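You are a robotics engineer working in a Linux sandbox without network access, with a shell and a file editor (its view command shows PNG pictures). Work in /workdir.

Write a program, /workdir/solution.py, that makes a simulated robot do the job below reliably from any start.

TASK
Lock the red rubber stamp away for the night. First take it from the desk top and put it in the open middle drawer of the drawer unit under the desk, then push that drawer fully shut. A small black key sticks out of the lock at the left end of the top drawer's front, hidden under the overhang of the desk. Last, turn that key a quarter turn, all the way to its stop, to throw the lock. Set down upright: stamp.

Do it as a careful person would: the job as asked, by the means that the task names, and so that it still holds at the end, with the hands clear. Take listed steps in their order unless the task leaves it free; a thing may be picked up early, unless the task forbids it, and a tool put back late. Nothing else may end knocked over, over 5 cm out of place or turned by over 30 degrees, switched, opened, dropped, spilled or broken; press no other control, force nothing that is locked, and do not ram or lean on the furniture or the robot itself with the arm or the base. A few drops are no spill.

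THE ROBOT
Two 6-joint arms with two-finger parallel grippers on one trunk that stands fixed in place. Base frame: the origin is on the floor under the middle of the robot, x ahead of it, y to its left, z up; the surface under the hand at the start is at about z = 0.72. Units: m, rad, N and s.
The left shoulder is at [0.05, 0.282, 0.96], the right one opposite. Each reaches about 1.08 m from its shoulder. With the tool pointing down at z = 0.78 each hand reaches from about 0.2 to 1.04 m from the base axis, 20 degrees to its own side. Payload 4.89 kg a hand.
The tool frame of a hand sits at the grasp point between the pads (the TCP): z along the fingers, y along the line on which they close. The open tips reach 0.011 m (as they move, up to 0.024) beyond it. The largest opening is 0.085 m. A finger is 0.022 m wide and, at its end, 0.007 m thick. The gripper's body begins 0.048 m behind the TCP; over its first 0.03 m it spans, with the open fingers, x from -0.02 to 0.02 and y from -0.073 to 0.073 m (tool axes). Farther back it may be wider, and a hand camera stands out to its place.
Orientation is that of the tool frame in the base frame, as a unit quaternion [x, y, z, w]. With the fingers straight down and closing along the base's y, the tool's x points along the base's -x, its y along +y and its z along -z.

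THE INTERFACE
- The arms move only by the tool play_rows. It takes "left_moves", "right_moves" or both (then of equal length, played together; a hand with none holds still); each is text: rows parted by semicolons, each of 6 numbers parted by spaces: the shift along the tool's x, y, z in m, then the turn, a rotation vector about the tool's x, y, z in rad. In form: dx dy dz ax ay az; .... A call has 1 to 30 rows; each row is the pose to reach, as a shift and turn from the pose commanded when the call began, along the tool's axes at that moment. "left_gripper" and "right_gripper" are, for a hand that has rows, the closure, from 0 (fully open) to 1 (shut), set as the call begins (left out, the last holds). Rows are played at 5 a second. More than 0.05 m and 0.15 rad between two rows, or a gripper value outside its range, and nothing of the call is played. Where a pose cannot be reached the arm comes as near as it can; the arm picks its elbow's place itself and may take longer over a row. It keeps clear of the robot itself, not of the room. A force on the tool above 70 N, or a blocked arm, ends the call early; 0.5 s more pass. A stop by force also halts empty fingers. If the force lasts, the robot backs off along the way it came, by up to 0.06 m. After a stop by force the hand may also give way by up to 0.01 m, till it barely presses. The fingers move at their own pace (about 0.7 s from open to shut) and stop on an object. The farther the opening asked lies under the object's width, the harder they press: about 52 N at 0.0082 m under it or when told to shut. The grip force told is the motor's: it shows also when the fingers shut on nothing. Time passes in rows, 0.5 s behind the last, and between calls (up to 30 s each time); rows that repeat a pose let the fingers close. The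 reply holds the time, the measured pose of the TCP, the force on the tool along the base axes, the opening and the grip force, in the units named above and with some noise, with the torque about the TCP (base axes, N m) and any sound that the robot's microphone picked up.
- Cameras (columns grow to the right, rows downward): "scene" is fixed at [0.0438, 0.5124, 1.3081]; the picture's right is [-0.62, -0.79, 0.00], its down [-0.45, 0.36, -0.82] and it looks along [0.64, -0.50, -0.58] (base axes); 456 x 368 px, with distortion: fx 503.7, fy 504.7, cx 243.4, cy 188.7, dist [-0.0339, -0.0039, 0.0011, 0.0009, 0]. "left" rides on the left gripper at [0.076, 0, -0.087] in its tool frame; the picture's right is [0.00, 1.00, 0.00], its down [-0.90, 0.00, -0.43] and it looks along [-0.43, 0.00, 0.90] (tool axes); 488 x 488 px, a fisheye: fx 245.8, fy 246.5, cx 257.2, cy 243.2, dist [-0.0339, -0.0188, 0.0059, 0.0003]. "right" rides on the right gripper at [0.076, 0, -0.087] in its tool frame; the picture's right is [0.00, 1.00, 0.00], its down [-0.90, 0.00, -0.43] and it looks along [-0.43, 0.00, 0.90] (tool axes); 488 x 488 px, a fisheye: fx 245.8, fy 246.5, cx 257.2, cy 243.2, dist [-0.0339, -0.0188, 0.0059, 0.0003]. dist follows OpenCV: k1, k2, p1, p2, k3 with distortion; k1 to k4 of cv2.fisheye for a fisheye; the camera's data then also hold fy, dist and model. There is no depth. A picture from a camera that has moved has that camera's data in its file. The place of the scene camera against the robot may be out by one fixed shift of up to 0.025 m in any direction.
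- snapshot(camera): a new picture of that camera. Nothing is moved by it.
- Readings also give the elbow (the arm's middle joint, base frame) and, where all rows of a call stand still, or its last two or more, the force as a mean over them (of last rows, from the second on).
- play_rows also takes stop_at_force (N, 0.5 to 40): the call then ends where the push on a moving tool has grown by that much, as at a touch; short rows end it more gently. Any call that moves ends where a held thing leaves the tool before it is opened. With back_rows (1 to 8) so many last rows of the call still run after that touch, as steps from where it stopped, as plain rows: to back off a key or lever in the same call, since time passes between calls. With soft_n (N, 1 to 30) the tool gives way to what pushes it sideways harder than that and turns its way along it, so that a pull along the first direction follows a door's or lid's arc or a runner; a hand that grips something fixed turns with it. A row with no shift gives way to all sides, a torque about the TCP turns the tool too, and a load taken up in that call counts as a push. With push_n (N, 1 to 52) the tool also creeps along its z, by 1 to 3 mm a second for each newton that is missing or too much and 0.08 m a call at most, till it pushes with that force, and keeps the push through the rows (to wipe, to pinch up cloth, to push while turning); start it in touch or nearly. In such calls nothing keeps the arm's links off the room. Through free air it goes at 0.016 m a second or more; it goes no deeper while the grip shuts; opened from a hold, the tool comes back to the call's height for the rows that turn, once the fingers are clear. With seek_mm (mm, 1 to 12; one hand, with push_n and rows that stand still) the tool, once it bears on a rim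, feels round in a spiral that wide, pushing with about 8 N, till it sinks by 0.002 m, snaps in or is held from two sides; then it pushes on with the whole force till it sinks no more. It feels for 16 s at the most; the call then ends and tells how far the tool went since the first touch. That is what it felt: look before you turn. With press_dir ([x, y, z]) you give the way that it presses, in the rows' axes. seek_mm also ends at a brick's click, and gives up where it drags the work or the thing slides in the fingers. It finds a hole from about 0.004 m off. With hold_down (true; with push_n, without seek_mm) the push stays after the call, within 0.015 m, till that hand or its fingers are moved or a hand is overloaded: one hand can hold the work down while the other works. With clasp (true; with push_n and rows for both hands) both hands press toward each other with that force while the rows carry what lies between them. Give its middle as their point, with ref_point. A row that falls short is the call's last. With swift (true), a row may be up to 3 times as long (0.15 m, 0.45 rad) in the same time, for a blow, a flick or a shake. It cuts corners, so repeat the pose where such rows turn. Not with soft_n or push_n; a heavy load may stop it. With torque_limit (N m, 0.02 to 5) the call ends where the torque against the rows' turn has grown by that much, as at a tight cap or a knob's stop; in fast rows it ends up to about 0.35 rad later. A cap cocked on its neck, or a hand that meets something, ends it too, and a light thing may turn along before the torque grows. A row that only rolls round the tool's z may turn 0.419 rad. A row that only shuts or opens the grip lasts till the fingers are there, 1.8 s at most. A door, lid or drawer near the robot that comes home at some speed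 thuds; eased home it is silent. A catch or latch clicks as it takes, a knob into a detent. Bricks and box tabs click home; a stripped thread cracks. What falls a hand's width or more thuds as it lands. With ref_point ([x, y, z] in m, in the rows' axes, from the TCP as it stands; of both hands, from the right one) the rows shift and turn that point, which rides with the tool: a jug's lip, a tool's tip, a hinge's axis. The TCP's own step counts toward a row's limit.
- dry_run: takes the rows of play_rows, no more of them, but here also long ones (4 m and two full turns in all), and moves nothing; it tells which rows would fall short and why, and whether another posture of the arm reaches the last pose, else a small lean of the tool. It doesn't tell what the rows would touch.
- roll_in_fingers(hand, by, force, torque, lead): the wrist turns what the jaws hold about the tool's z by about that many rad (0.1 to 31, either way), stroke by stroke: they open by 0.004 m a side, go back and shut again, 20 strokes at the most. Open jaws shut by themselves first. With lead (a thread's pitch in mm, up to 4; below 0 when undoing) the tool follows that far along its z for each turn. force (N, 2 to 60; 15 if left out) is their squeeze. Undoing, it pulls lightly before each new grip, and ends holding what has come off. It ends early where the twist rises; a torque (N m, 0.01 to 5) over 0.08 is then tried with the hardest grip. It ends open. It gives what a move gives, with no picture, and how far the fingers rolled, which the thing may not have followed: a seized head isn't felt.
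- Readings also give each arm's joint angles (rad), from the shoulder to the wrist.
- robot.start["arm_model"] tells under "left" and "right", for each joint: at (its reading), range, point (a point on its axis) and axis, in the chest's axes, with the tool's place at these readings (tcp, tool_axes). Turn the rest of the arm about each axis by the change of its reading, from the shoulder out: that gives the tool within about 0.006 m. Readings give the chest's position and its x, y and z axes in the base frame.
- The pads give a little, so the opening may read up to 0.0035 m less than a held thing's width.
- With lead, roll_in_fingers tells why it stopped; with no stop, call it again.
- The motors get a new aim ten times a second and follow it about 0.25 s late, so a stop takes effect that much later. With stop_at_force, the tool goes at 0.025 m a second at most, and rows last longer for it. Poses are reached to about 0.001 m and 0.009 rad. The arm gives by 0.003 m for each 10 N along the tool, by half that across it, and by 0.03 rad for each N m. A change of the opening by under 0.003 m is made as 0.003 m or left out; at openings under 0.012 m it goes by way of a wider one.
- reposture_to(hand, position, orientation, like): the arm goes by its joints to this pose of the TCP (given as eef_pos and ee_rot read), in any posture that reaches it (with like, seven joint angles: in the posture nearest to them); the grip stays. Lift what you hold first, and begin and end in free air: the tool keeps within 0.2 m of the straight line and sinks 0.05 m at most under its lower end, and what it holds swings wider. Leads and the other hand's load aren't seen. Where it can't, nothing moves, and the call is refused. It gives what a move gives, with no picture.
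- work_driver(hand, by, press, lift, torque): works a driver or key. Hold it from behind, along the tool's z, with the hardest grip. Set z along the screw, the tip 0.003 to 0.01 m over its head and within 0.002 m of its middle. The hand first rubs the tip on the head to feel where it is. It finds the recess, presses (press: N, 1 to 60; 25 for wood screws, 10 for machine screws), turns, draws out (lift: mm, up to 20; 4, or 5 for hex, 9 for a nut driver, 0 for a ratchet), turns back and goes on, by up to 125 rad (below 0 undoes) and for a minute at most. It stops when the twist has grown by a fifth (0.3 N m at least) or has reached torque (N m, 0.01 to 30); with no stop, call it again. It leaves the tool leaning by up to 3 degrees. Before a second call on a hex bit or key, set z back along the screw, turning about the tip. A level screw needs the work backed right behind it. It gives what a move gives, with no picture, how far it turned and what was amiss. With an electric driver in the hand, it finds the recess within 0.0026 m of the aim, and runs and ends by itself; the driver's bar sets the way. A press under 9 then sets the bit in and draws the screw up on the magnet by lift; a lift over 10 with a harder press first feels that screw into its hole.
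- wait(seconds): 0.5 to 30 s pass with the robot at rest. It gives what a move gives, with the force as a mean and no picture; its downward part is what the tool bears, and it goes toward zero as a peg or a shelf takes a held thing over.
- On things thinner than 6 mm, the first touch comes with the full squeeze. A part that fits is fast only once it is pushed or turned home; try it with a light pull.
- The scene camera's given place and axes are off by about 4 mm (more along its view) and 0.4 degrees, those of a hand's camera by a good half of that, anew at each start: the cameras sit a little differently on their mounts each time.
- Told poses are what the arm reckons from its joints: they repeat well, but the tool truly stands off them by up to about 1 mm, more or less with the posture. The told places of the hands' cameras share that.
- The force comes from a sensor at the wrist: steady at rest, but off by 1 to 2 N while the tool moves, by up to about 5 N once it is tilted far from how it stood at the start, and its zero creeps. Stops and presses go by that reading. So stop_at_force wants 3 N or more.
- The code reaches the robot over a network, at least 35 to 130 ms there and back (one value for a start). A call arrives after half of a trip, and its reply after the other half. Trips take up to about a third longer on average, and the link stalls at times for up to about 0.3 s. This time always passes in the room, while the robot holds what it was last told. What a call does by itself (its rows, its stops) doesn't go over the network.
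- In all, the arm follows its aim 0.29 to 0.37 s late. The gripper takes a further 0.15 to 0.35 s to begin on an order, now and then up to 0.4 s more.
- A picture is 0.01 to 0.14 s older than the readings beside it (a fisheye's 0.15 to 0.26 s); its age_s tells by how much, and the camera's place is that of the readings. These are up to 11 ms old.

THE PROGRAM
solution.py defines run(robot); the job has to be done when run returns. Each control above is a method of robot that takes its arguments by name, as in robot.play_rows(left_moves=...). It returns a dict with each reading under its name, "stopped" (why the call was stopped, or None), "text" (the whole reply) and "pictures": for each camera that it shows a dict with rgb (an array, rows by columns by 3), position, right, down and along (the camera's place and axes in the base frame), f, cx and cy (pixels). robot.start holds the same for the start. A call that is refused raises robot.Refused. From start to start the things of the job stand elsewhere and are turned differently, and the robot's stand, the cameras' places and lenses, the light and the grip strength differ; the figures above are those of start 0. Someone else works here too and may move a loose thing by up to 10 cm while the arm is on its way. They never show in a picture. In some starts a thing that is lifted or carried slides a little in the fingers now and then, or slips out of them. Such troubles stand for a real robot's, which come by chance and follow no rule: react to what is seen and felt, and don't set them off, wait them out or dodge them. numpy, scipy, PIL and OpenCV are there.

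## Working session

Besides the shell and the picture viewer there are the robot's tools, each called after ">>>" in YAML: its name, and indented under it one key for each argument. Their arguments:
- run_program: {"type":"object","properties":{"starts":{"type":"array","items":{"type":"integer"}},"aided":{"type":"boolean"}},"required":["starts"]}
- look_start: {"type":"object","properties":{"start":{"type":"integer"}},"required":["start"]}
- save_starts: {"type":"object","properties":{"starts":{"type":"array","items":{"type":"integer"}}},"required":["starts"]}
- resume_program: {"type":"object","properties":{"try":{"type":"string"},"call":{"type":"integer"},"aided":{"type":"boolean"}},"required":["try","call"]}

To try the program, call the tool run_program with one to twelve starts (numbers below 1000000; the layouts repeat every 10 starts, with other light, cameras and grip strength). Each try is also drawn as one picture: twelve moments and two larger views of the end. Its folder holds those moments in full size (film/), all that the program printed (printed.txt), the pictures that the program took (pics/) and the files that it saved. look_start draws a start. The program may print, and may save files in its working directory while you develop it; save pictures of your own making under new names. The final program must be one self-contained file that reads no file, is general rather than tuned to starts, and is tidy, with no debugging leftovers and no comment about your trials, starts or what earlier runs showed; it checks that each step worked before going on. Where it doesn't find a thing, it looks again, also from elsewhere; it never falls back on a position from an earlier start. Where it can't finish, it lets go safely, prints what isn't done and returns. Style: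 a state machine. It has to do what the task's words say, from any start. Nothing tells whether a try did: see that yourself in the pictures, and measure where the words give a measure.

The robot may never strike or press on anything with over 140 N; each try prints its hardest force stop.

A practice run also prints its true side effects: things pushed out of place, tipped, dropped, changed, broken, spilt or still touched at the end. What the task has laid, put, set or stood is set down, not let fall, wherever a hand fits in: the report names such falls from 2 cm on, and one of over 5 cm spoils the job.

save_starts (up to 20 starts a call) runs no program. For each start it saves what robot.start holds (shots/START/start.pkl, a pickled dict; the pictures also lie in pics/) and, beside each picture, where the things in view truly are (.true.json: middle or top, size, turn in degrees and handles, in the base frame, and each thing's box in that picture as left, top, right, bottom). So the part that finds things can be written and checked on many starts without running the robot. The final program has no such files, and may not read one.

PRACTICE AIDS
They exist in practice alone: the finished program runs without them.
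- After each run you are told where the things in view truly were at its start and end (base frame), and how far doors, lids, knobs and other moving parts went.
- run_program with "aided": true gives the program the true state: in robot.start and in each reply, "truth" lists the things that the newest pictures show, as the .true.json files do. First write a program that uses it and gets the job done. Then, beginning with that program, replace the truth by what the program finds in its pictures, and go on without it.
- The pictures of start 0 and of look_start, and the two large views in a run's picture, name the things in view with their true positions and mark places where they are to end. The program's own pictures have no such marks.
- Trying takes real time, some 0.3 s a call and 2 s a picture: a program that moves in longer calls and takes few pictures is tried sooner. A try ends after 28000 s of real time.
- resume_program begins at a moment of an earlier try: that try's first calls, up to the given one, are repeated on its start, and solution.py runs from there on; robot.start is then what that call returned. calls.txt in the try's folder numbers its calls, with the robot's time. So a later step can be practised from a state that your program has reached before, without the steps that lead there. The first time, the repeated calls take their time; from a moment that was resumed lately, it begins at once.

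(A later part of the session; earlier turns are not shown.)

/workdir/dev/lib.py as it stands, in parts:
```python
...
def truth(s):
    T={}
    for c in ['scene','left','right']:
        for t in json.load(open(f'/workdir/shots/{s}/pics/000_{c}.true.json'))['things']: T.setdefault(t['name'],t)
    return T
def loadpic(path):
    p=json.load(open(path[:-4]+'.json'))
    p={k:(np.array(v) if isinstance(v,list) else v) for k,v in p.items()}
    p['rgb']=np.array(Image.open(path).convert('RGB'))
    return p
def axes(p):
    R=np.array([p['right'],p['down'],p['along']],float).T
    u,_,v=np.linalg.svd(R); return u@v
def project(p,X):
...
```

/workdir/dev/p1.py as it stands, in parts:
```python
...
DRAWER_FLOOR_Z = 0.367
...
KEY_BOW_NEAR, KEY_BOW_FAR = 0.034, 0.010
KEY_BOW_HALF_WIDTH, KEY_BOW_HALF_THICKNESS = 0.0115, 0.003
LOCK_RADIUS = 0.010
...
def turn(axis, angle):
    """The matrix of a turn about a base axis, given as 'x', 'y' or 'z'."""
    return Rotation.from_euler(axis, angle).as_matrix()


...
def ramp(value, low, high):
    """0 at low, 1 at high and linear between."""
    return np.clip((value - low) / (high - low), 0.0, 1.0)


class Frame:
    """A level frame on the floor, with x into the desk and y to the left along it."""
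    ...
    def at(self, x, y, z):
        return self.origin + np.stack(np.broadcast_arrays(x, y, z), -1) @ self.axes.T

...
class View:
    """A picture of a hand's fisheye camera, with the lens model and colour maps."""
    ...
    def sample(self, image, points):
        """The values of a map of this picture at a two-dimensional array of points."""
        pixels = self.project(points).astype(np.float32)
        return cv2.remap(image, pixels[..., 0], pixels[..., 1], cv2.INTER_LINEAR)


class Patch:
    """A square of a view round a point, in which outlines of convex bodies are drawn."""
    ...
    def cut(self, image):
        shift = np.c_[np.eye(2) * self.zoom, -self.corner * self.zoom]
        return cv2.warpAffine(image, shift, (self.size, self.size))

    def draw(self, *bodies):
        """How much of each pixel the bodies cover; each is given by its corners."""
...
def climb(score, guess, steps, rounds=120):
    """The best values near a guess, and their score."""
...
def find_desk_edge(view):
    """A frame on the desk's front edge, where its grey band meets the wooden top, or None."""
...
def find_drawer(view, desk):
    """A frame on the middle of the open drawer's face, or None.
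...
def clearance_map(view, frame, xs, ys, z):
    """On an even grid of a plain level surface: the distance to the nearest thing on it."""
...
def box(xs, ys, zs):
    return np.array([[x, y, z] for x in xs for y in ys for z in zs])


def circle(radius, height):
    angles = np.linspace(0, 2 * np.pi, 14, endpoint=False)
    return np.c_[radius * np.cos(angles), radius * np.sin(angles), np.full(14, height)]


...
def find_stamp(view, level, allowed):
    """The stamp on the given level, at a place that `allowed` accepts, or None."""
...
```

```bash
cd /workdir; cat dev/base.py; cat dev/ex1.py; cat dev/ex2.py; cat dev/ex3.py; cat dev/lib.py; cat dev/kin.py; cat dev/t1.py; cat dev/mont.py; cat dev/gr.py
```

```text
import numpy as np, time
from scipy.spatial.transform import Rotation as Rot
np.set_printoptions(precision=4,suppress=True,linewidth=160)
def tool(pitch,yaw=0,roll=0):
    D=np.diag([-1.,1,-1])
    return (Rot.from_euler('z',yaw,degrees=True)*Rot.from_euler('y',-pitch,degrees=True)).as_matrix()@D@Rot.from_euler('z',roll,degrees=True).as_matrix()
class H:
    def __init__(s,robot,side,S): s.r=robot; s.side=side; s.S=S
    def g(s,k): return np.array(s.S['last'][f'{s.side}_{k}'],float)
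    @property
    def p(s): return s.g('eef_pos')
    @property
    def R(s): return Rot.from_quat(s.g('ee_rot')).as_matrix()
    def note(s,tag,rep):
        s.S['last']=rep
        print(tag,s.side,'t',rep['time_s'],s.p,'F',s.g('ft_force'),'T',s.g('torque'),'w',s.g('gripper_width'),s.g('finger_force'),'q',s.g('joint angles'),'STOP' if rep['stopped'] else '',rep['stopped'] or '',list(rep.get('pictures',{})))
        return rep
    def go(s,p=None,R=None,step=0.03,turn=0.12,grip=None,hold=0,tag='go',**kw):
        p=s.p if p is None else np.array(p,float); R=s.R if R is None else R
        while True:
            d=s.R.T@(p-s.p); rv=Rot.from_matrix(s.R.T@R).as_rotvec()
            n=max(1,int(np.ceil(max(np.linalg.norm(d)/step,np.linalg.norm(rv)/turn))))
            ts=(list(np.arange(1,n+1)/n)+[1]*hold)[:30]
            rows='; '.join(' '.join(f'{v:.5f}' for v in np.r_[d*t,rv*t]) for t in ts)
            a={f'{s.side}_moves':rows,**kw}
            if grip is not None: a[f'{s.side}_gripper']=grip
            rep=s.note(tag,s.r.play_rows(**a))
            if n<=30 or rep['stopped']: return rep
    def snap(s,cam=None):
        rep=s.r.snapshot(camera=cam or s.side); return rep
def things(rep): return {t['name']:t for t in rep['truth']} if isinstance(rep['truth'],list) else rep['truth']
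def run(robot):
    S={'last':robot.start}; L=H(robot,'left',S); R=H(robot,'right',S)

    T=things(robot.start)
    key=T['pedestal key']['pivot']; fx=key[0]; cy=key[1]-0.163; f=fx-.34; st=T['paid stamp']
    rep=R.go([0.45,-0.45,1.0]); 
    L.go([f+.07,cy+.09,.85]); rep=L.snap(); 
    L.go([f+.08,cy+.08,.62]); L.snap()
    L.go([f+.08,cy+.08,.85])
    c=np.array(st['centre'])
    L.go([c[0],c[1],.88]); L.snap()
    L.go([c[0],c[1],.82]); L.snap()
    L.go([c[0],c[1],.777],step=0.01); L.snap()
    rep=L.go(grip=1.0,hold=3); print(rep['text'].split('chest axes')[-1], [k for k in rep if not k.startswith(('left','right'))]); L.snap()
    L.go([c[0],c[1],.80],step=0.01); L.snap(); L.snap('scene')
    L.go([f+.09,cy+.08,.80]); L.snap()
    L.go([f+.09,cy+.08,.50]); L.snap(); L.snap('scene')
    rep=L.go([f+.09,cy+.08,.41],step=0.005,stop_at_force=4); print(rep['text'].split('chest axes')[-1], [k for k in rep if not k.startswith(('left','right'))]); L.snap(); L.snap('scene')
    L.go(grip=0.4,hold=4); L.snap()
    L.go(L.p+[0,0,.15]); L.snap()
    L.go([f-.04,cy+.11,.56],grip=1.0); L.snap(); L.snap('scene')
    L.go([f-.045,cy+.11,.45],tool(10)); L.snap(); L.snap('scene')
    L.go([f+.0,cy+.11,.45],tool(15),step=.005,stop_at_force=4)
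    L.go([f+.08,cy+.11,.45],tool(30),step=.01)
    L.go([f+.2,cy+.11,.45],tool(50),step=.01); L.snap()
    L.go([fx-.05,cy+.11,.45],tool(55),step=.01); L.snap()
    rep=L.go([fx-.01,cy+.11,.45],tool(55),step=.003,stop_at_force=25); print(rep['text'].split('chest axes')[-1], [k for k in rep if not k.startswith(('left','right'))]); L.snap(); L.snap('scene')
    L.go([fx-.12,cy+.13,.48],tool(55),grip=0); L.snap()
    L.go([fx-.2,cy+.25,.48],tool(55)); L.snap()
    q=Rot.from_matrix(tool(90,-15,180)).as_quat()
    try:
        rep=L.note('repost',robot.reposture_to(hand='left',position=[fx-.2,cy+.25,.517],orientation=list(q),like=[0.3,1.45,0,1.85,1.7,-1.6,0])); print(rep['text'].split('chest axes')[-1], [k for k in rep if not k.startswith(('left','right'))])
    except robot.Refused as e: print('REF',e); return
    L.snap(); L.snap('scene')
    L.go([fx-.15,cy+.163,.517],tool(90,0,180)); L.snap(); L.snap('scene')
    L.go([fx-.09,cy+.163,.517],tool(90,0,180)); L.snap(); L.snap('scene')
def run(robot):
    S={'last':robot.start}; L=H(robot,'left',S)
    L.note('w',robot.wait(seconds=0.5))
    fx=.808; cy=-.1
    L.go([fx-.07,cy+.163,.517],tool(90,0,180),grip=0.65,hold=3); L.snap()
    L.go([fx-.042,cy+.163,.517],tool(90,0,180),step=.005,stop_at_force=5); L.snap()
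    L.go(grip=1.0,hold=3); L.snap()
    for a in (5,15,30,45,60,75,83,88,91,94,97,100):
        rep=L.go([fx-.042,cy+.163,.517],tool(90,0,180+a),turn=0.05,hold=2,torque_limit=1.0,tag=f'turn{a}'); print(rep.get('heard'),np.degrees(Rot.from_matrix(tool(90,0,180).T@L.R).as_rotvec()),[t['now'] for t in rep['truth'] if t['name']=='pedestal key'])
        if rep['stopped']: break
    L.snap()
    L.go(grip=0.65,hold=3); L.snap()
    L.go(L.p-[.06,0,0],step=.01); L.snap()
    L.go(None,tool(90,0,180)); L.snap()
def run(robot):
    S={'last':robot.start}; L=H(robot,'left',S); R=H(robot,'right',S)
    T=things(robot.start); ins=T['inside of the pedestal middle drawer']['top']; fx=ins[0]+.13; cy=ins[1]; f=fx-.34
    def note(tag,rep):
        S['last']=rep; st=things(rep).get('paid stamp')
        if st: S['st']=st
        print(tag,rep['time_s'],L.p.round(3),'w',L.g('gripper_width'),'Fz',L.g('ft_force')[2],st and (st['centre'],st['yaw'],st['tilt']),rep.get('heard') or '',(rep['stopped'] or '')[:70]); return rep
    L.note=note; R.note=note; S['st']=T['paid stamp']
    R.go([0.5,-0.42,1.0],step=.045,tag='r')
    L.go([.46,-.03,.92],tag='sv',step=.045); L.snap()
    L.go([f+.08,cy+.06,.80],tag='sv2',step=.045); L.snap()
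    for k in range(3):
        c=S['st']['centre']; L.go([c[0],c[1],.87],tag='ov',grip=0); L.snap()
        c=S['st']['centre']; L.go([c[0],c[1],.82],tag='ov2')
        c=S['st']['centre']; L.go([c[0],c[1],.777],step=0.015,tag='dn')
        L.go(grip=1.0,hold=3,tag='cl')
        L.go(L.p+[0,0,.02],step=0.01,tag='up')
        L.go([f+.09,cy+.08,.797],tag='carry')
        if L.g('gripper_width')>.01: break
        L.snap()
        if S['st']['tilt']>10 or S['st']['centre'][2]<.7: return
    L.go([f+.09,cy+.08,.46],tag='lower')
    L.go([f+.09,cy+.08,.41],step=0.005,stop_at_force=4,tag='touch')
    L.go(grip=0.4,hold=3,tag='op'); L.go(L.p+[0,0,.15],tag='away'); L.snap()
import numpy as np, json, pickle, cv2
from PIL import Image
def load(s): return pickle.load(open(f'/workdir/shots/{s}/start.pkl','rb'))
def truth(s):
    T={}
    for c in ['scene','left','right']:
        for t in json.load(open(f'/workdir/shots/{s}/pics/000_{c}.true.json'))['things']: T.setdefault(t['name'],t)
    return T
def loadpic(path):
    p=json.load(open(path[:-4]+'.json'))
    p={k:(np.array(v) if isinstance(v,list) else v) for k,v in p.items()}
    p['rgb']=np.array(Image.open(path).convert('RGB'))
    return p
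def axes(p):
    R=np.array([p['right'],p['down'],p['along']],float).T
    u,_,v=np.linalg.svd(R); return u@v
def project(p,X):
    X=np.asarray(X,float); c=(X-p['position'])@axes(p); d=p['dist']
    if p['model']=='fisheye':
        r=np.hypot(c[...,0],c[...,1]); t=np.arctan2(r,c[...,2]); t2=t*t
        s=t*(1+t2*(d[0]+t2*(d[1]+t2*(d[2]+t2*d[3]))))/np.maximum(r,1e-9)
        x,y=c[...,0]*s,c[...,1]*s
    else:
        a,b=c[...,0]/c[...,2],c[...,1]/c[...,2]; r=a*a+b*b; k=1+r*(d[0]+r*(d[1]+r*d[4]))
        x=a*k+2*d[2]*a*b+d[3]*(r+2*a*a); y=b*k+d[2]*(r+2*b*b)+2*d[3]*a*b
    return np.stack([p['f']*x+p['cx'],p['fy']*y+p['cy']],-1)
def rays(p,uv):
    uv=np.asarray(uv,float); x=(uv[...,0]-p['cx'])/p['f']; y=(uv[...,1]-p['cy'])/p['fy']; d=p['dist']
    if p['model']=='fisheye':
        r=np.hypot(x,y); t=r.copy()
        for _ in range(12):
            t2=t*t; t=r/(1+t2*(d[0]+t2*(d[1]+t2*(d[2]+t2*d[3]))))
        s=np.sin(t)/np.maximum(r,1e-9); c=np.stack([x*s,y*s,np.cos(t)],-1)
    else:
        a,b=x.copy(),y.copy()
        for _ in range(8):
            r=a*a+b*b; k=1+r*(d[0]+r*(d[1]+r*d[4]))
            a,b=(x-2*d[2]*a*b-d[3]*(r+2*a*a))/k,(y-d[2]*(r+2*b*b)-2*d[3]*a*b)/k
        c=np.stack([a,b,np.ones_like(a)],-1); c/=np.linalg.norm(c,axis=-1,keepdims=True)
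    return c@axes(p).T
def hit(p,uv,axis,val):
    r=rays(p,uv); return p['position']+r*((val-p['position'][axis])/r[...,axis])[...,None]
def plane(p,o,u,v,nu,nv):
    X=np.asarray(o,float)+np.arange(nu)[None,:,None]*np.asarray(u,float)+np.arange(nv)[:,None,None]*np.asarray(v,float)
    m=project(p,X).astype(np.float32)
    return cv2.remap(p['rgb'],m[...,0],m[...,1],cv2.INTER_CUBIC)
import numpy as np
from scipy.spatial.transform import Rotation as Rot
from lib import load
class Arm:
    def __init__(s,m):
        I=[0,1,3,4,5,6]; s.at=np.array(m['at'])[I]; s.ax=np.array(m['axis'])[I]; s.ax/=np.linalg.norm(s.ax,axis=1)[:,None]
        s.pt=np.array(m['point'])[I]+[0,0,.96]; s.rng=np.array(m['range'])[I]; s.tcp=np.array(m['tcp'])+[0,0,.96]
        s.R0=Rot.from_matrix(np.array(m['tool_axes']).T).as_matrix()
    def fk(s,q):
        R=np.eye(3); t=np.zeros(3); P=[];A=[]
        for i in range(6):
            P.append(R@s.pt[i]+t); A.append(R@s.ax[i])
            r=Rot.from_rotvec(s.ax[i]*(q[i]-s.at[i])).as_matrix()
            t=t+R@(s.pt[i]-r@s.pt[i]); R=R@r
        return R@s.tcp+t,R@s.R0,np.array(P),np.array(A)
    def ik(s,p,R,q):
        q=np.array(q,float)
        for _ in range(60):
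            x,Rc,P,A=s.fk(q); e=np.r_[p-x,Rot.from_matrix(R@Rc.T).as_rotvec()]
            if np.linalg.norm(e)<1e-5: break
            J=np.vstack([np.cross(A,x-P).T,A.T]); d=np.linalg.solve(J.T@J+1e-5*np.eye(6),J.T@e)
            q=np.clip(q+d*min(1,0.3/abs(d).max()),s.rng[:,0],s.rng[:,1])
        return q,np.linalg.norm(e)
    def caps(s,q):
        x,R,P,A=s.fk(q); n=(P[3]-P[4]); n/=np.linalg.norm(n)   # from wrist 2 toward the arm's plane
        xt,yt,zt=R.T; w=(P[5]-x)@zt; W=x-0.242*zt; a=(W-P[4])/np.linalg.norm(W-P[4])
        C={'upper':(P[1],P[2]-n*0.131,0.055),'elbow':(P[2]-n*0.14,P[2]-n*0.02,0.06),'fore':(P[2],P[3],0.04),
           'w1':(P[3]+n*0.025,P[3]-n*0.12,0.042),'w2':(P[4]-a*0.015,P[4]+a*0.11,0.042),'w3':(W-zt*0.02,W+zt*0.1,0.042),
           'body':(x-zt*0.14,x-zt*0.09,0.04),'knuck':(x-zt*0.06-yt*0.053,x-zt*0.06+yt*0.053,0.02),
           'cam':(x+xt*0.04-zt*0.125,x+xt*0.08-zt*0.098,0.02)}
        return C
def tool(pitch,yaw=0,roll=0):
    "pitch: 0 down, 90 ahead; degrees"
    D=np.diag([-1.,1,-1])
    return (Rot.from_euler('z',yaw,degrees=True)*Rot.from_euler('y',-pitch,degrees=True)).as_matrix()@D@Rot.from_euler('z',roll,degrees=True).as_matrix()
def boxes(fx,cy,op):
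    "fx: face of unit, cy: middle"
    B={'desk':([fx-.175,cy-.235,.695],[fx+.6,cy+1.6,.72]),'rail':([fx-.133,cy-.22,.67],[fx-.108,cy+1.6,.695]),'unit':([fx,cy-.195,0],[fx+.5,cy+.195,.575]),
       'leg':([fx-.15,cy-.23,0],[fx-.1,cy-.18,.69]),'col':([-.08,-.08,0],[.08,.08,.7]),'chest':([-.1,-.5,.65],[.16,.5,.8])}
    if op>0:
        B['front']=([fx-op,cy-.19,.355],[fx-op+.03,cy+.19,.485]); B['wl']=([fx-op,cy+.16,.355],[fx,cy+.17,.475]); B['wr']=([fx-op,cy-.17,.355],[fx,cy-.16,.475])
    return B
def clear(C,B,n=3):
    out=[]
    for k,(a,b,r) in C.items():
        X=a+np.linspace(0,1,25)[:,None]*(b-a)
        for j,(lo,hi) in B.items():
            if j=='chest' and k=='upper': continue
            d=np.linalg.norm(np.maximum(np.maximum(np.array(lo)-X,X-np.array(hi)),0),axis=1).min()-r
            out.append((round(float(d),3),k,j))
    return sorted(out)[:n]
st=load(0); L=Arm(st['arm_model']['left']); Rr=Arm(st['arm_model']['right'])
def follow(arm,q,p,R,n=15):
    x,R0,_,_=arm.fk(q); rv=Rot.from_matrix(R@R0.T).as_rotvec(); qs=[]
    for t in np.linspace(0,1,n+1)[1:]:
        q,e=arm.ik(x+(np.array(p)-x)*t,Rot.from_rotvec(rv*t).as_matrix()@R0,q); qs.append((q,e))
    return qs
import glob,sys,time,numpy as np
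from lib import loadpic,truth
from p1 import *
np.set_printoptions(precision=1,suppress=True)
for s in range(1,13):
    fs=sorted(glob.glob(f'../runs/006_start{s}/pics/*left.png')); T=truth(s); ins=T['inside of the pedestal middle drawer']['top']; f=ins[0]-.21; cy=ins[1]; st=T['paid stamp']
    o=f'{s:2d} '; t=time.time()
    for fn in fs[1:3]:
        v=View(loadpic(fn)); d=find_desk_edge(v); w=d and find_drawer(v,d)
        o+=f'| {d and round((d.origin[0]-f)*1e3)} {d and round(np.degrees(d.yaw),1)} {w and (w.origin[:2]-[f,cy])*1e3} '
    for fn in [fs[0],fs[1],fs[3]]:
        S=find_stamp(View(loadpic(fn)),.72,lambda p:p[0]>f+.15)
        o+='| '+(f'{(S.foot-st["centre"])[:2]*1e3} {np.degrees(S.tilt):.0f} {S.fit:.2f} ' if S else 'None ')
    S=find_stamp(View(loadpic(fs[-1])),.367,lambda p:abs(p[1]-cy)<.16)
    o+='| '+(f'{(S.foot[:2]-[f+.09,cy+.08])*1e3} {np.degrees(S.tilt):.0f} {S.fit:.2f} ' if S else 'None ')
    print(o,round(time.time()-t,1))
import sys,glob
from PIL import Image, ImageDraw
def mont(files,cols=4,size=488,out='/workdir/z.png'):
    rows=(len(files)+cols-1)//cols; W=Image.new('RGB',(cols*size,rows*size))
    for i,f in enumerate(files):
        im=Image.open(f).convert('RGB'); s=size/max(im.size); im=im.resize((int(im.width*s),int(im.height*s)),Image.LANCZOS)
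        ImageDraw.Draw(im).text((2,2),'/'.join(f.split('/')[-3::2]),fill='yellow'); W.paste(im,((i%cols)*size,(i//cols)*size))
    W.save(out)
if __name__=='__main__': mont(sys.argv[3:],int(sys.argv[1]),int(sys.argv[2]))
from lib import *
def grid(im,o,u,v,step,names):
    H,W=im.shape[:2]; o=np.array(o,float)
    for vec,n,isu in ((np.array(u),W,1),(np.array(v),H,0)):
        a=int(np.argmax(abs(vec)))
        lo,hi=sorted([o[a],o[a]+vec[a]*n])
        for x in np.arange(np.ceil(lo/step),hi/step)*step:
            k=int(round((x-o[a])/vec[a]))
            if isu: cv2.line(im,(k,0),(k,H),(0,255,255),1); cv2.putText(im,f'{x:.2f}',(k,12),0,0.4,(0,255,255))
            else: cv2.line(im,(0,k),(W,k),(0,255,255),1); cv2.putText(im,f'{x:.2f}',(0,k-2),0,0.4,(0,255,255))
    return im
def g(p,o,u,v,nu,nv,step=0.05): return grid(plane(p,o,u,v,nu,nv).copy(),o,u,v,step,None)
if __name__=='__main__':
    d=0.0008
    p=load(1)['pictures']['scene']
    a=g(p,[0.808,0.15,0.75],[0,-d,0],[0,0,-d],700,700)
    b=g(p,[0.468,0.15,0.75],[0,-d,0],[0,0,-d],700,700)
    c=g(p,[0.633,0.15,0.75],[0,-d,0],[0,0,-d],700,700)
    p=load(4)['pictures']['scene']
    e=g(p,[0.9,0.15,0.375],[0,-d,0],[-d,0,0],700,700)
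    p=load(0)['pictures']['scene']
    f=g(p,[0.9,0.15,0.375],[0,-d,0],[-d,0,0],700,700)
    p=load(2)['pictures']['scene']
    h=g(p,[0.9,0.1,0.375],[0,-d,0],[-d,0,0],700,700)
    Image.fromarray(np.vstack([np.hstack([a,b,c]),np.hstack([e,f,h])])).save('../z.png')
```

```bash
cd /workdir; ls runs/004_start0/pics | grep png | tail -20; ls runs/005_start0/pics | grep png; python3 dev/mont.py 4 488 runs/004_start0/pics/0{58,61,64}_left.png $(ls runs/005_start0/pics/*left.png | tail -7)
```

```text
028_left.png
029_scene.png
031_left.png
033_left.png
036_left.png
037_scene.png
039_left.png
040_scene.png
045_left.png
048_left.png
050_left.png
051_scene.png
053_left.png
055_left.png
058_left.png
059_scene.png
061_left.png
062_scene.png
064_left.png
065_scene.png
070_left.png
072_left.png
074_left.png
091_left.png
093_left.png
096_left.png
098_left.png
```

View /workdir/z.png

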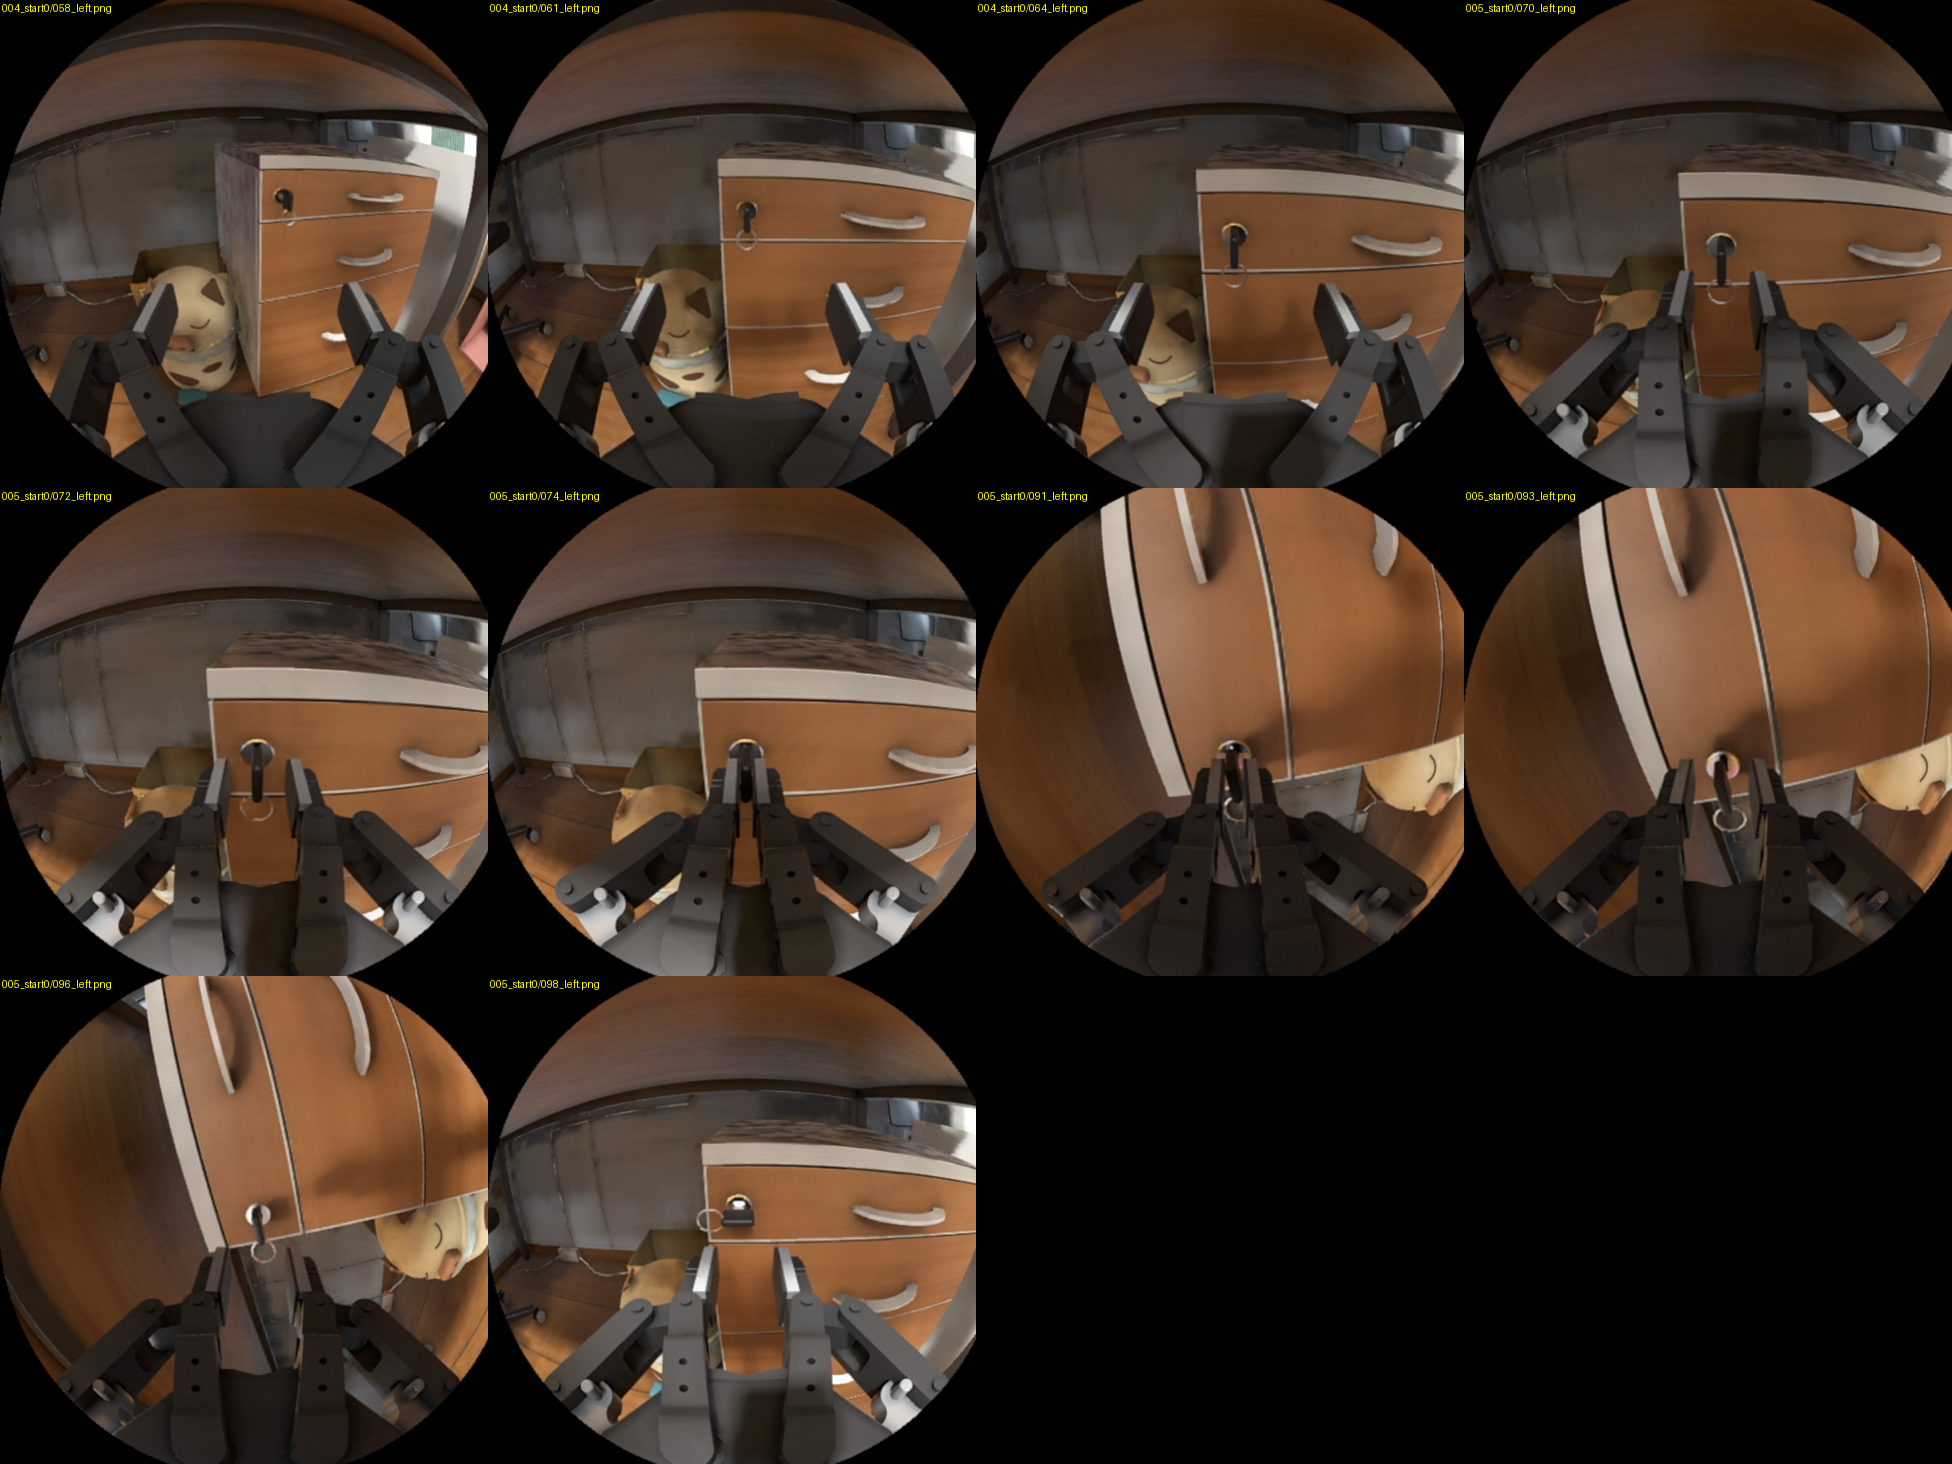

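```bash
cd /workdir/dev; cat > t2.py <<'E'
from lib import *
fs=['../runs/004_start0/pics/058_left.png','../runs/004_start0/pics/061_left.png','../runs/004_start0/pics/064_left.png']+[f'../runs/005_start0/pics/0{k}_left.png' for k in (70,72,93,96,98)]
out=[]
for f in fs:
    p=loadpic(f); c=project(p,[.808-.015,.063,.517]); z=6
    M=np.array([[z,0,240-c[0]*z],[0,z,240-c[1]*z]],float)
    im=cv2.warpAffine(p['rgb'],M,(480,480),flags=cv2.INTER_CUBIC)
    a=np.linspace(0,6.3,40); X=np.c_[np.full(40,.808),.063+.01*np.cos(a),.517+.01*np.sin(a)]
    for u in (project(p,X)-c)*z+240: cv2.circle(im,(int(u[0]),int(u[1])),1,(0,255,0),-1)
    hw,ht=(.003,.0115) if '09' not in f else (.0115,.003)
    X=np.array([[.808-x,.063+y,.517+w] for x in (.01,.034) for y in (-hw,hw) for w in (-ht,ht)])
    for u in (project(p,X)-c)*z+240: cv2.circle(im,(int(u[0]),int(u[1])),2,(0,255,255),-1)
    out.append(im)
Image.fromarray(np.vstack([np.hstack(out[:4]),np.hstack(out[4:])])).save('../z.png')
E
python3 t2.py
```

```text
(no output)
```

View /workdir/z.png

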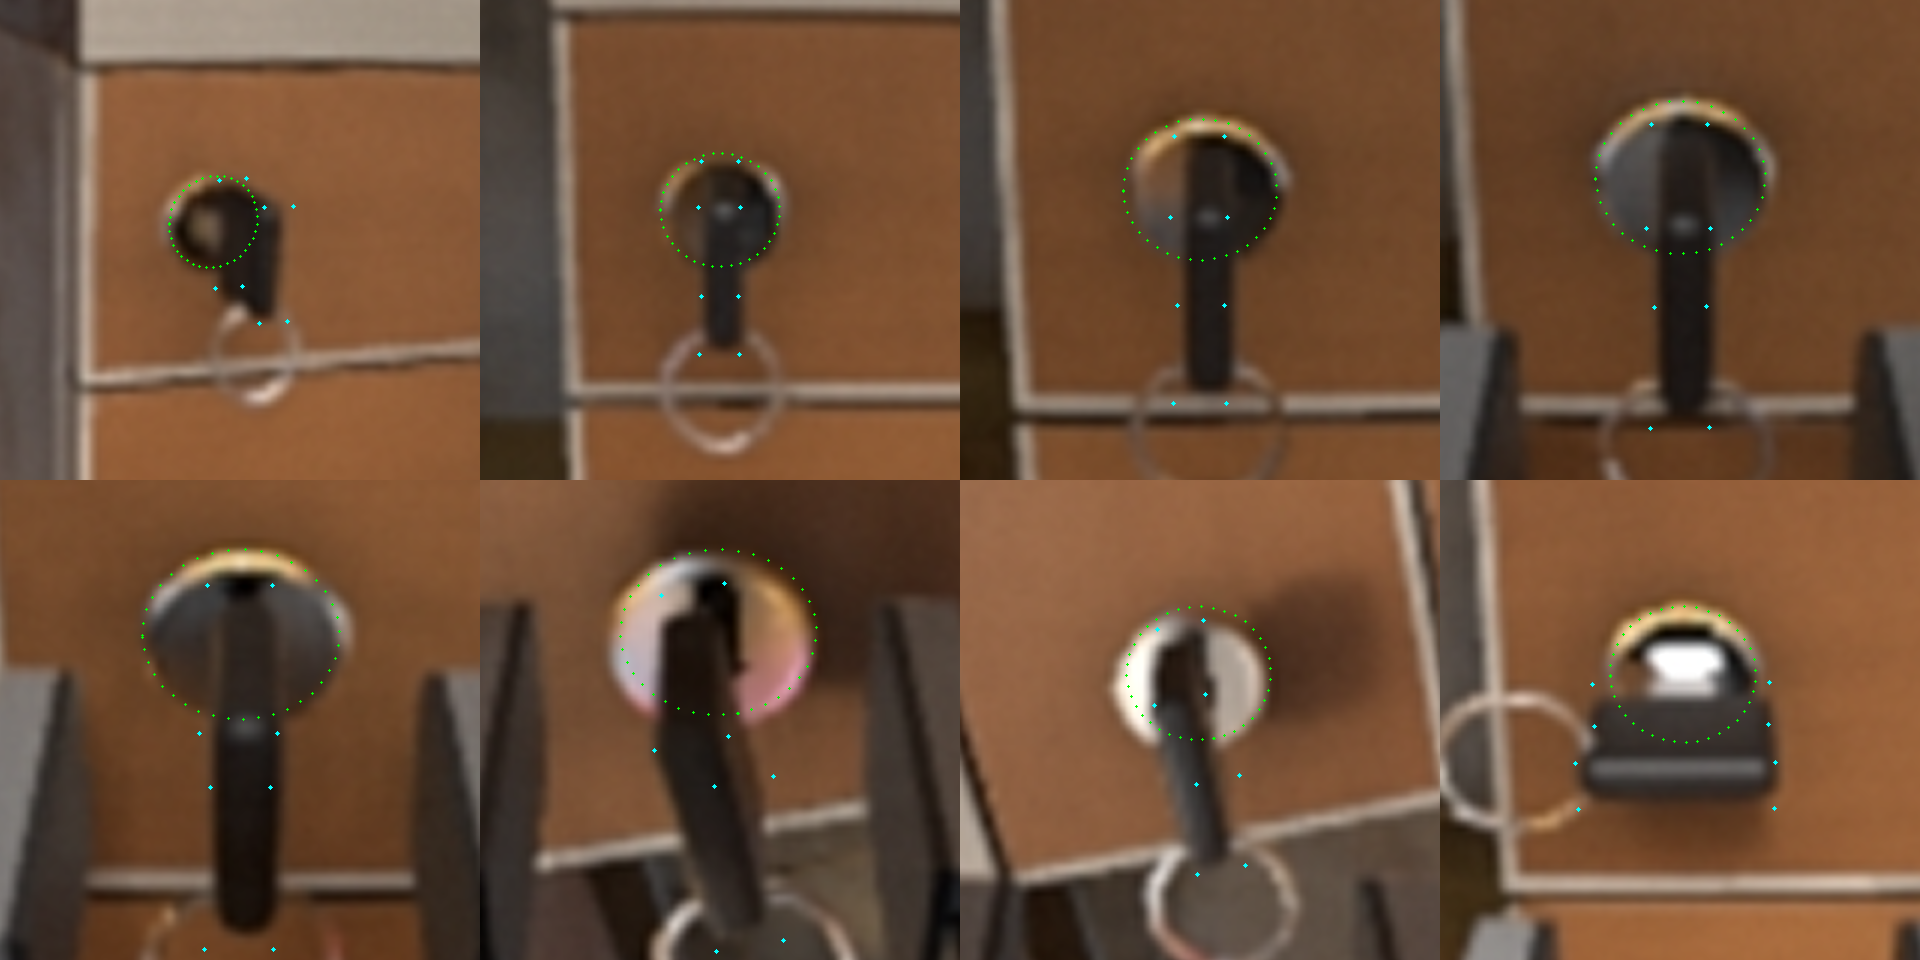

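```bash
cd /workdir; ls runs/004_start0/pics/*left.png | head -14 | xargs -n1 basename | tr '\n' ' '; python3 dev/mont.py 5 390 $(ls runs/004_start0/pics/*left.png | head -15) $(for s in 1 2 4 6 8; do ls runs/006_start$s/pics/*left.png | sed -n 2p; done); grep -h -A14 'pedestal key' runs/005_start0/pics/098_left.true.json 2>/dev/null | head -30; ls runs/005_start0
```

```text
000_left.png 004_left.png 006_left.png 010_left.png 012_left.png 014_left.png 017_left.png 019_left.png 022_left.png 025_left.png 028_left.png 031_left.png 033_left.png 036_left.png calls.txt
film
film.png
pics
printed.txt
solution.py
```

View /workdir/z.png

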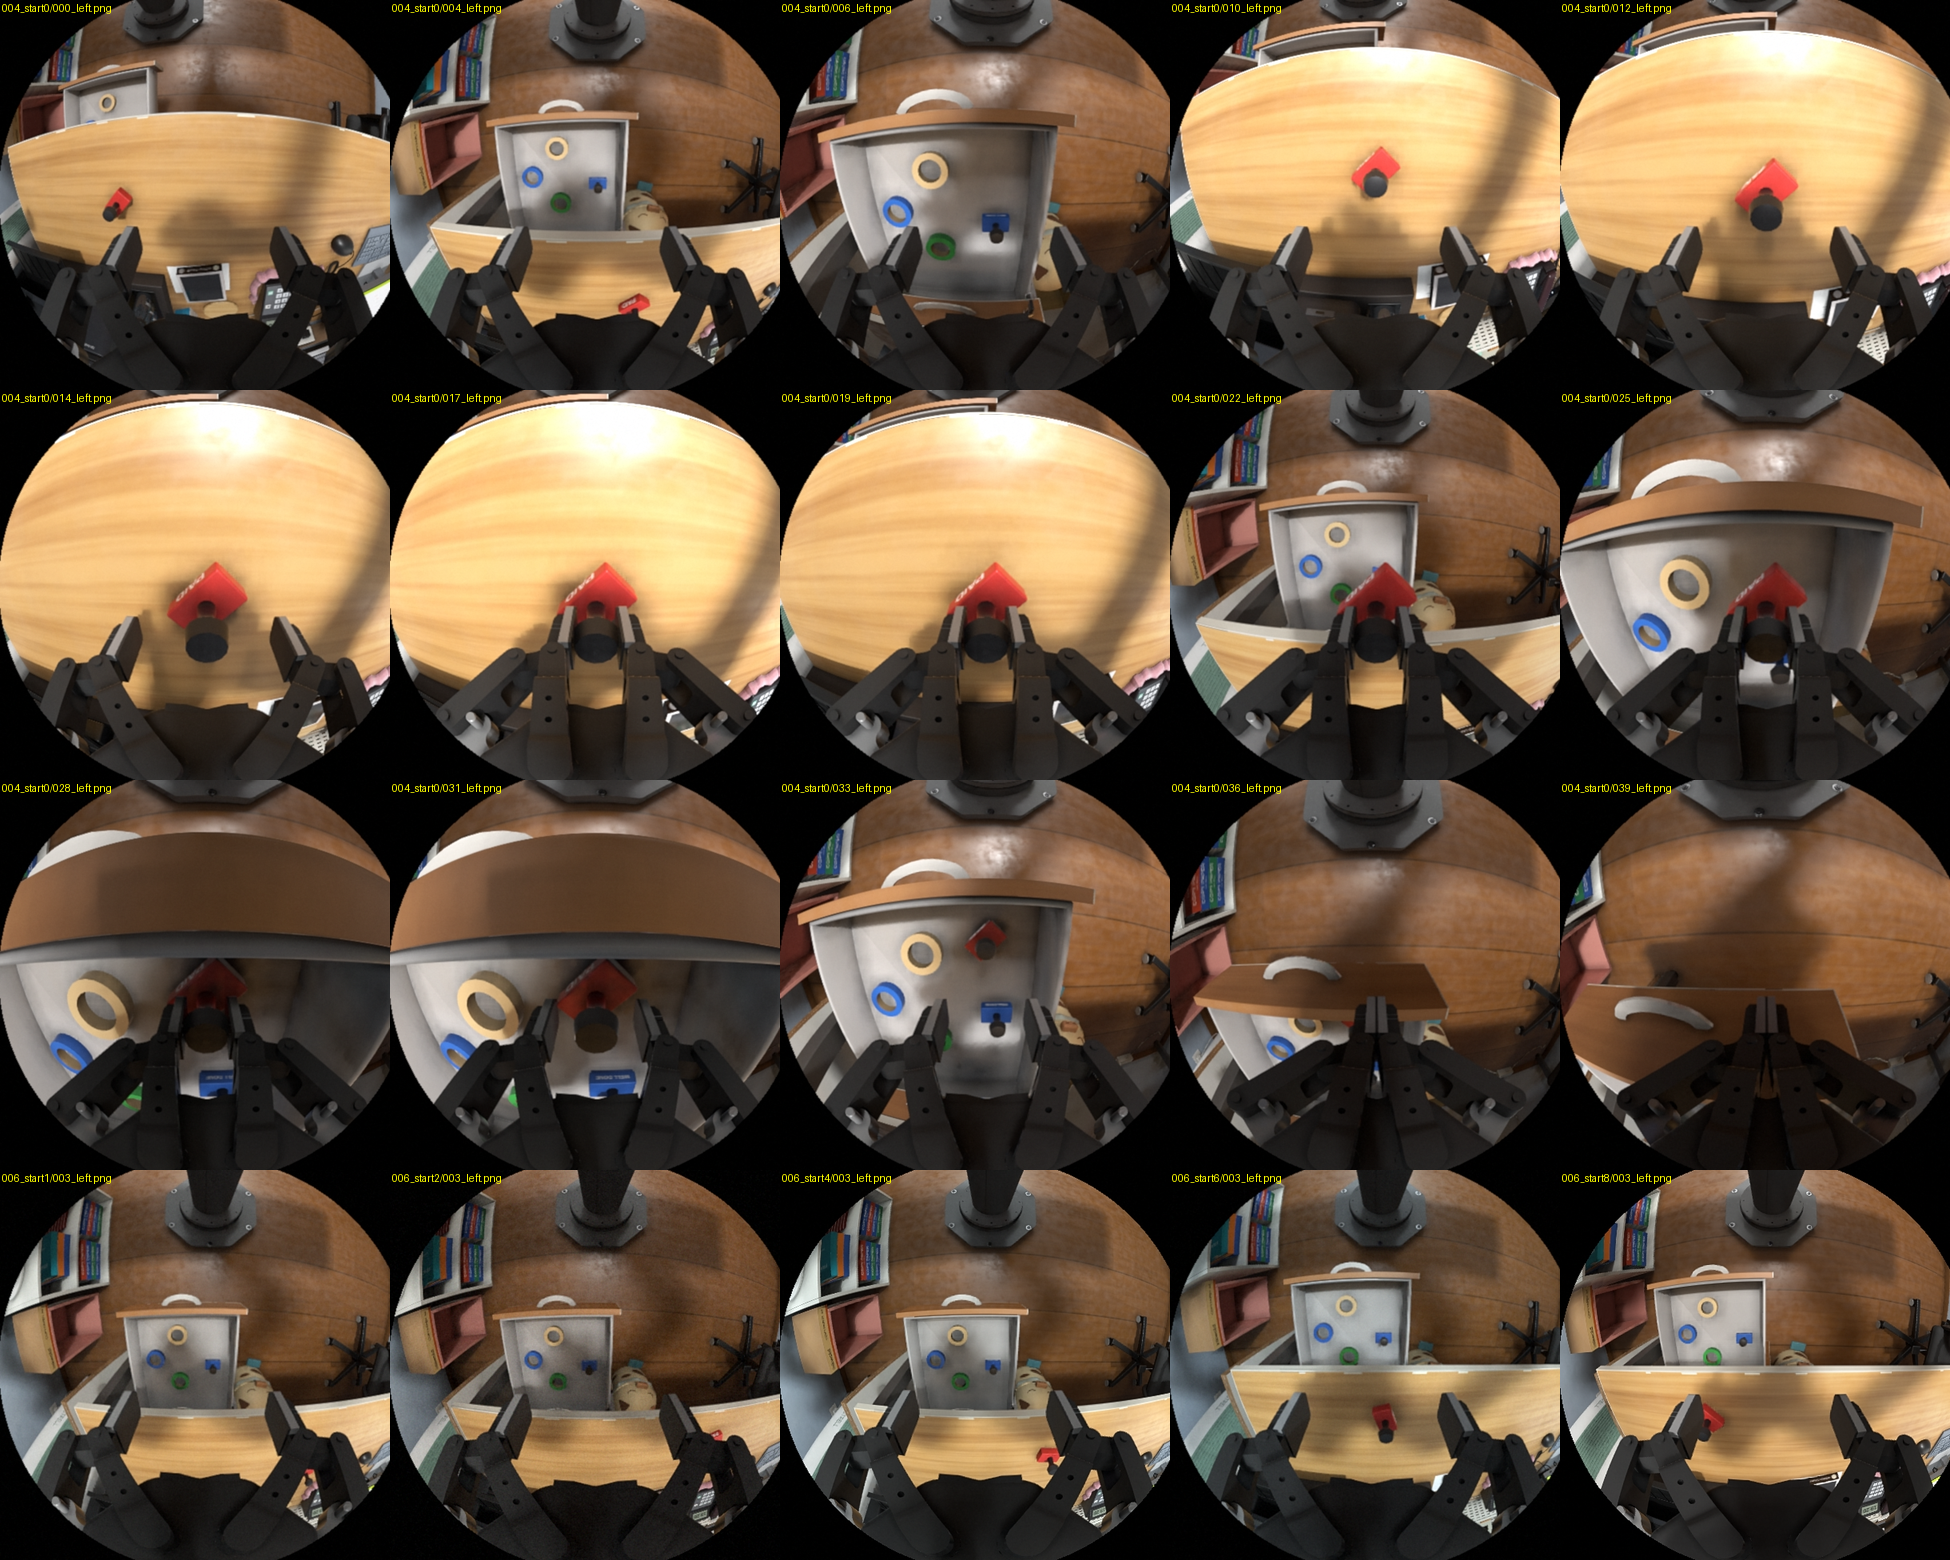

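```bash
cd /workdir/dev; cat > p2.py <<'E'


# ---------------------------------------------------------------- finding the key

BOW = box((-KEY_BOW_NEAR, -KEY_BOW_FAR), (-KEY_BOW_HALF_THICKNESS, KEY_BOW_HALF_THICKNESS),
          (-KEY_BOW_HALF_WIDTH, KEY_BOW_HALF_WIDTH))
LOCK = np.vstack([circle(LOCK_RADIUS, depth) for depth in (0.0, -0.002)])[:, ::-1]

Key = namedtuple('Key', 'y z angle fit')


def find_key(view, face, y, z, reach):
    """The key within reach of a place on the drawers' face, or None.

    It shows as a black bow on a metal disc, with wood all round.  Its angle counts clockwise
    from upright, and is the same again after half a turn.
    """
    patch = Patch(view, face.at(-KEY_BOW_FAR, y, z), reach + 0.03, 128)
    warmth, light = patch.cut(view.warmth), patch.cut(view.light)
    wood = warmth > 0.8 * np.percentile(warmth, 75)
    if not wood.any():
        return None
    grey = ramp(warmth / np.median(warmth[wood]), 0.85, 0.45)
    light = light / np.median(light[wood])
    black, metal = grey * ramp(light, 0.95, 0.65), np.maximum(grey, ramp(light, 1.25, 1.6))

    def score(values):
        pivot = face.at(0.0, values[0], values[1])
        bow = patch.draw(pivot + BOW @ (face.axes @ turn('x', values[2])).T)
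        lock = patch.draw(pivot + LOCK @ face.axes.T) * (1 - bow)
        around = cv2.dilate(bow + lock, np.ones((9, 9))) - (bow + lock)
        return ((0.6 * (bow * black).sum() / (bow.sum() + 1) + 0.4 * (lock * metal).sum() / (lock.sum() + 1))
                - (around * metal).sum() / (around.sum() + 1))

    offsets = np.arange(-reach, reach + 1e-6, 0.005)
    fits = []
    for angle in np.radians([0, 45, 90, 135]):
        guess = max(((y + dy, z + dz, angle) for dy in offsets for dz in offsets), key=score)
        values, fit = climb(score, guess, (0.002, 0.002, 0.2))
        fits.append(Key(*values, fit))
    best = max(fits, key=lambda key: key.fit)
    return best if best.fit > 0.4 else None
E
cat p1.py p2.py > p12.py; cat > t3.py <<'E'
from lib import loadpic
from p12 import *
import time
fs=['../runs/004_start0/pics/058_left.png','../runs/004_start0/pics/061_left.png','../runs/004_start0/pics/064_left.png']+[f'../runs/005_start0/pics/0{k}_left.png' for k in (70,72,93,96,98)]
for f in fs:
  for reach,dy in ((.03,.012),(.005,.002)):
    t=time.time(); k=find_key(View(loadpic(f)),Frame((.808,-.1)),.163+dy,.517-dy,reach)
    print(f[-12:],k and (round((k.y-.163)*1e3,1),round((k.z-.517)*1e3,1),round(np.degrees(k.angle)),round(k.fit,2)),round(time.time()-t,2))
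E
python3 t3.py; cat > t4.py <<'E'
import glob
from lib import loadpic,truth,Image
from p12 import *
out=[]
for s in range(1,13):
    fs=sorted(glob.glob(f'../runs/006_start{s}/pics/*left.png')); v=View(loadpic(fs[2])); w=find_drawer(v,find_desk_edge(v))
    xs,ys=np.arange(.04,.2,.003),np.arange(-.15,.15,.003)
    c=clearance_map(v,w,xs,ys,DRAWER_FLOOR_Z)
    rgb=v.sample(v.rgb,w.at(xs[:,None],ys[None,:],DRAWER_FLOOR_Z+.01))
    out.append(cv2.resize(np.vstack([rgb,np.repeat(np.clip(c*3000,0,255)[...,None],3,2)]).astype(np.uint8),None,fx=3,fy=3))
Image.fromarray(np.vstack([np.hstack(out[:6]),np.hstack(out[6:])])).save('../z.png')
E
python3 t4.py; cat > t5.py <<'E'
from lib import loadpic,truth
from p12 import *
c=truth(0)['paid stamp']['centre']
for k in (10,12,14,17):
    S=find_stamp(View(loadpic(f'../runs/004_start0/pics/0{k}_left.png')),.72,lambda p:True); print(k,S and ((S.foot-c)[:2]*1e3,S.tilt,S.fit))
E
python3 t5.py
```

```text
058_left.png (np.float64(2.0), np.float64(0.6), -6, np.float64(0.48)) 0.27
058_left.png (np.float64(2.4), np.float64(0.0), -2, np.float64(0.45)) 0.1
061_left.png (np.float64(-1.0), np.float64(1.1), 183, np.float64(0.62)) 0.24
061_left.png (np.float64(-1.1), np.float64(0.7), 4, np.float64(0.59)) 0.11
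064_left.png (np.float64(-1.2), np.float64(0.1), 1, np.float64(0.59)) 0.25
064_left.png (np.float64(-1.2), np.float64(-0.1), 179, np.float64(0.54)) 0.11
070_left.png (np.float64(-0.5), np.float64(0.4), 181, np.float64(0.75)) 0.24
070_left.png (np.float64(-0.5), np.float64(0.5), 182, np.float64(0.71)) 0.11
072_left.png (np.float64(-0.5), np.float64(1.1), 1, np.float64(0.66)) 0.26
072_left.png (np.float64(-0.7), np.float64(1.1), 1, np.float64(0.64)) 0.12
093_left.png None 0.24
093_left.png None 0.12
096_left.png (np.float64(0.7), np.float64(1.5), 97, np.float64(0.57)) 0.25
096_left.png (np.float64(0.7), np.float64(1.6), 98, np.float64(0.54)) 0.11
098_left.png (np.float64(0.1), np.float64(0.4), 91, np.float64(0.75)) 0.25
098_left.png (np.float64(0.1), np.float64(0.7), 86, np.float64(0.74)) 0.11
10 (array([ 4.11041024, -0.63165234]), np.float64(0.0), np.float64(0.8010512590408325))
12 (array([ 5.15571136, -0.61527122]), np.float64(0.0), np.float64(0.8485239148139954))
14 (array([ 5.2306393 , -0.46356789]), np.float64(0.0), np.float64(0.7859296798706055))
17 (array([ 5.402774  , -0.96655625]), np.float64(0.0), np.float64(0.6877948045730591))
```

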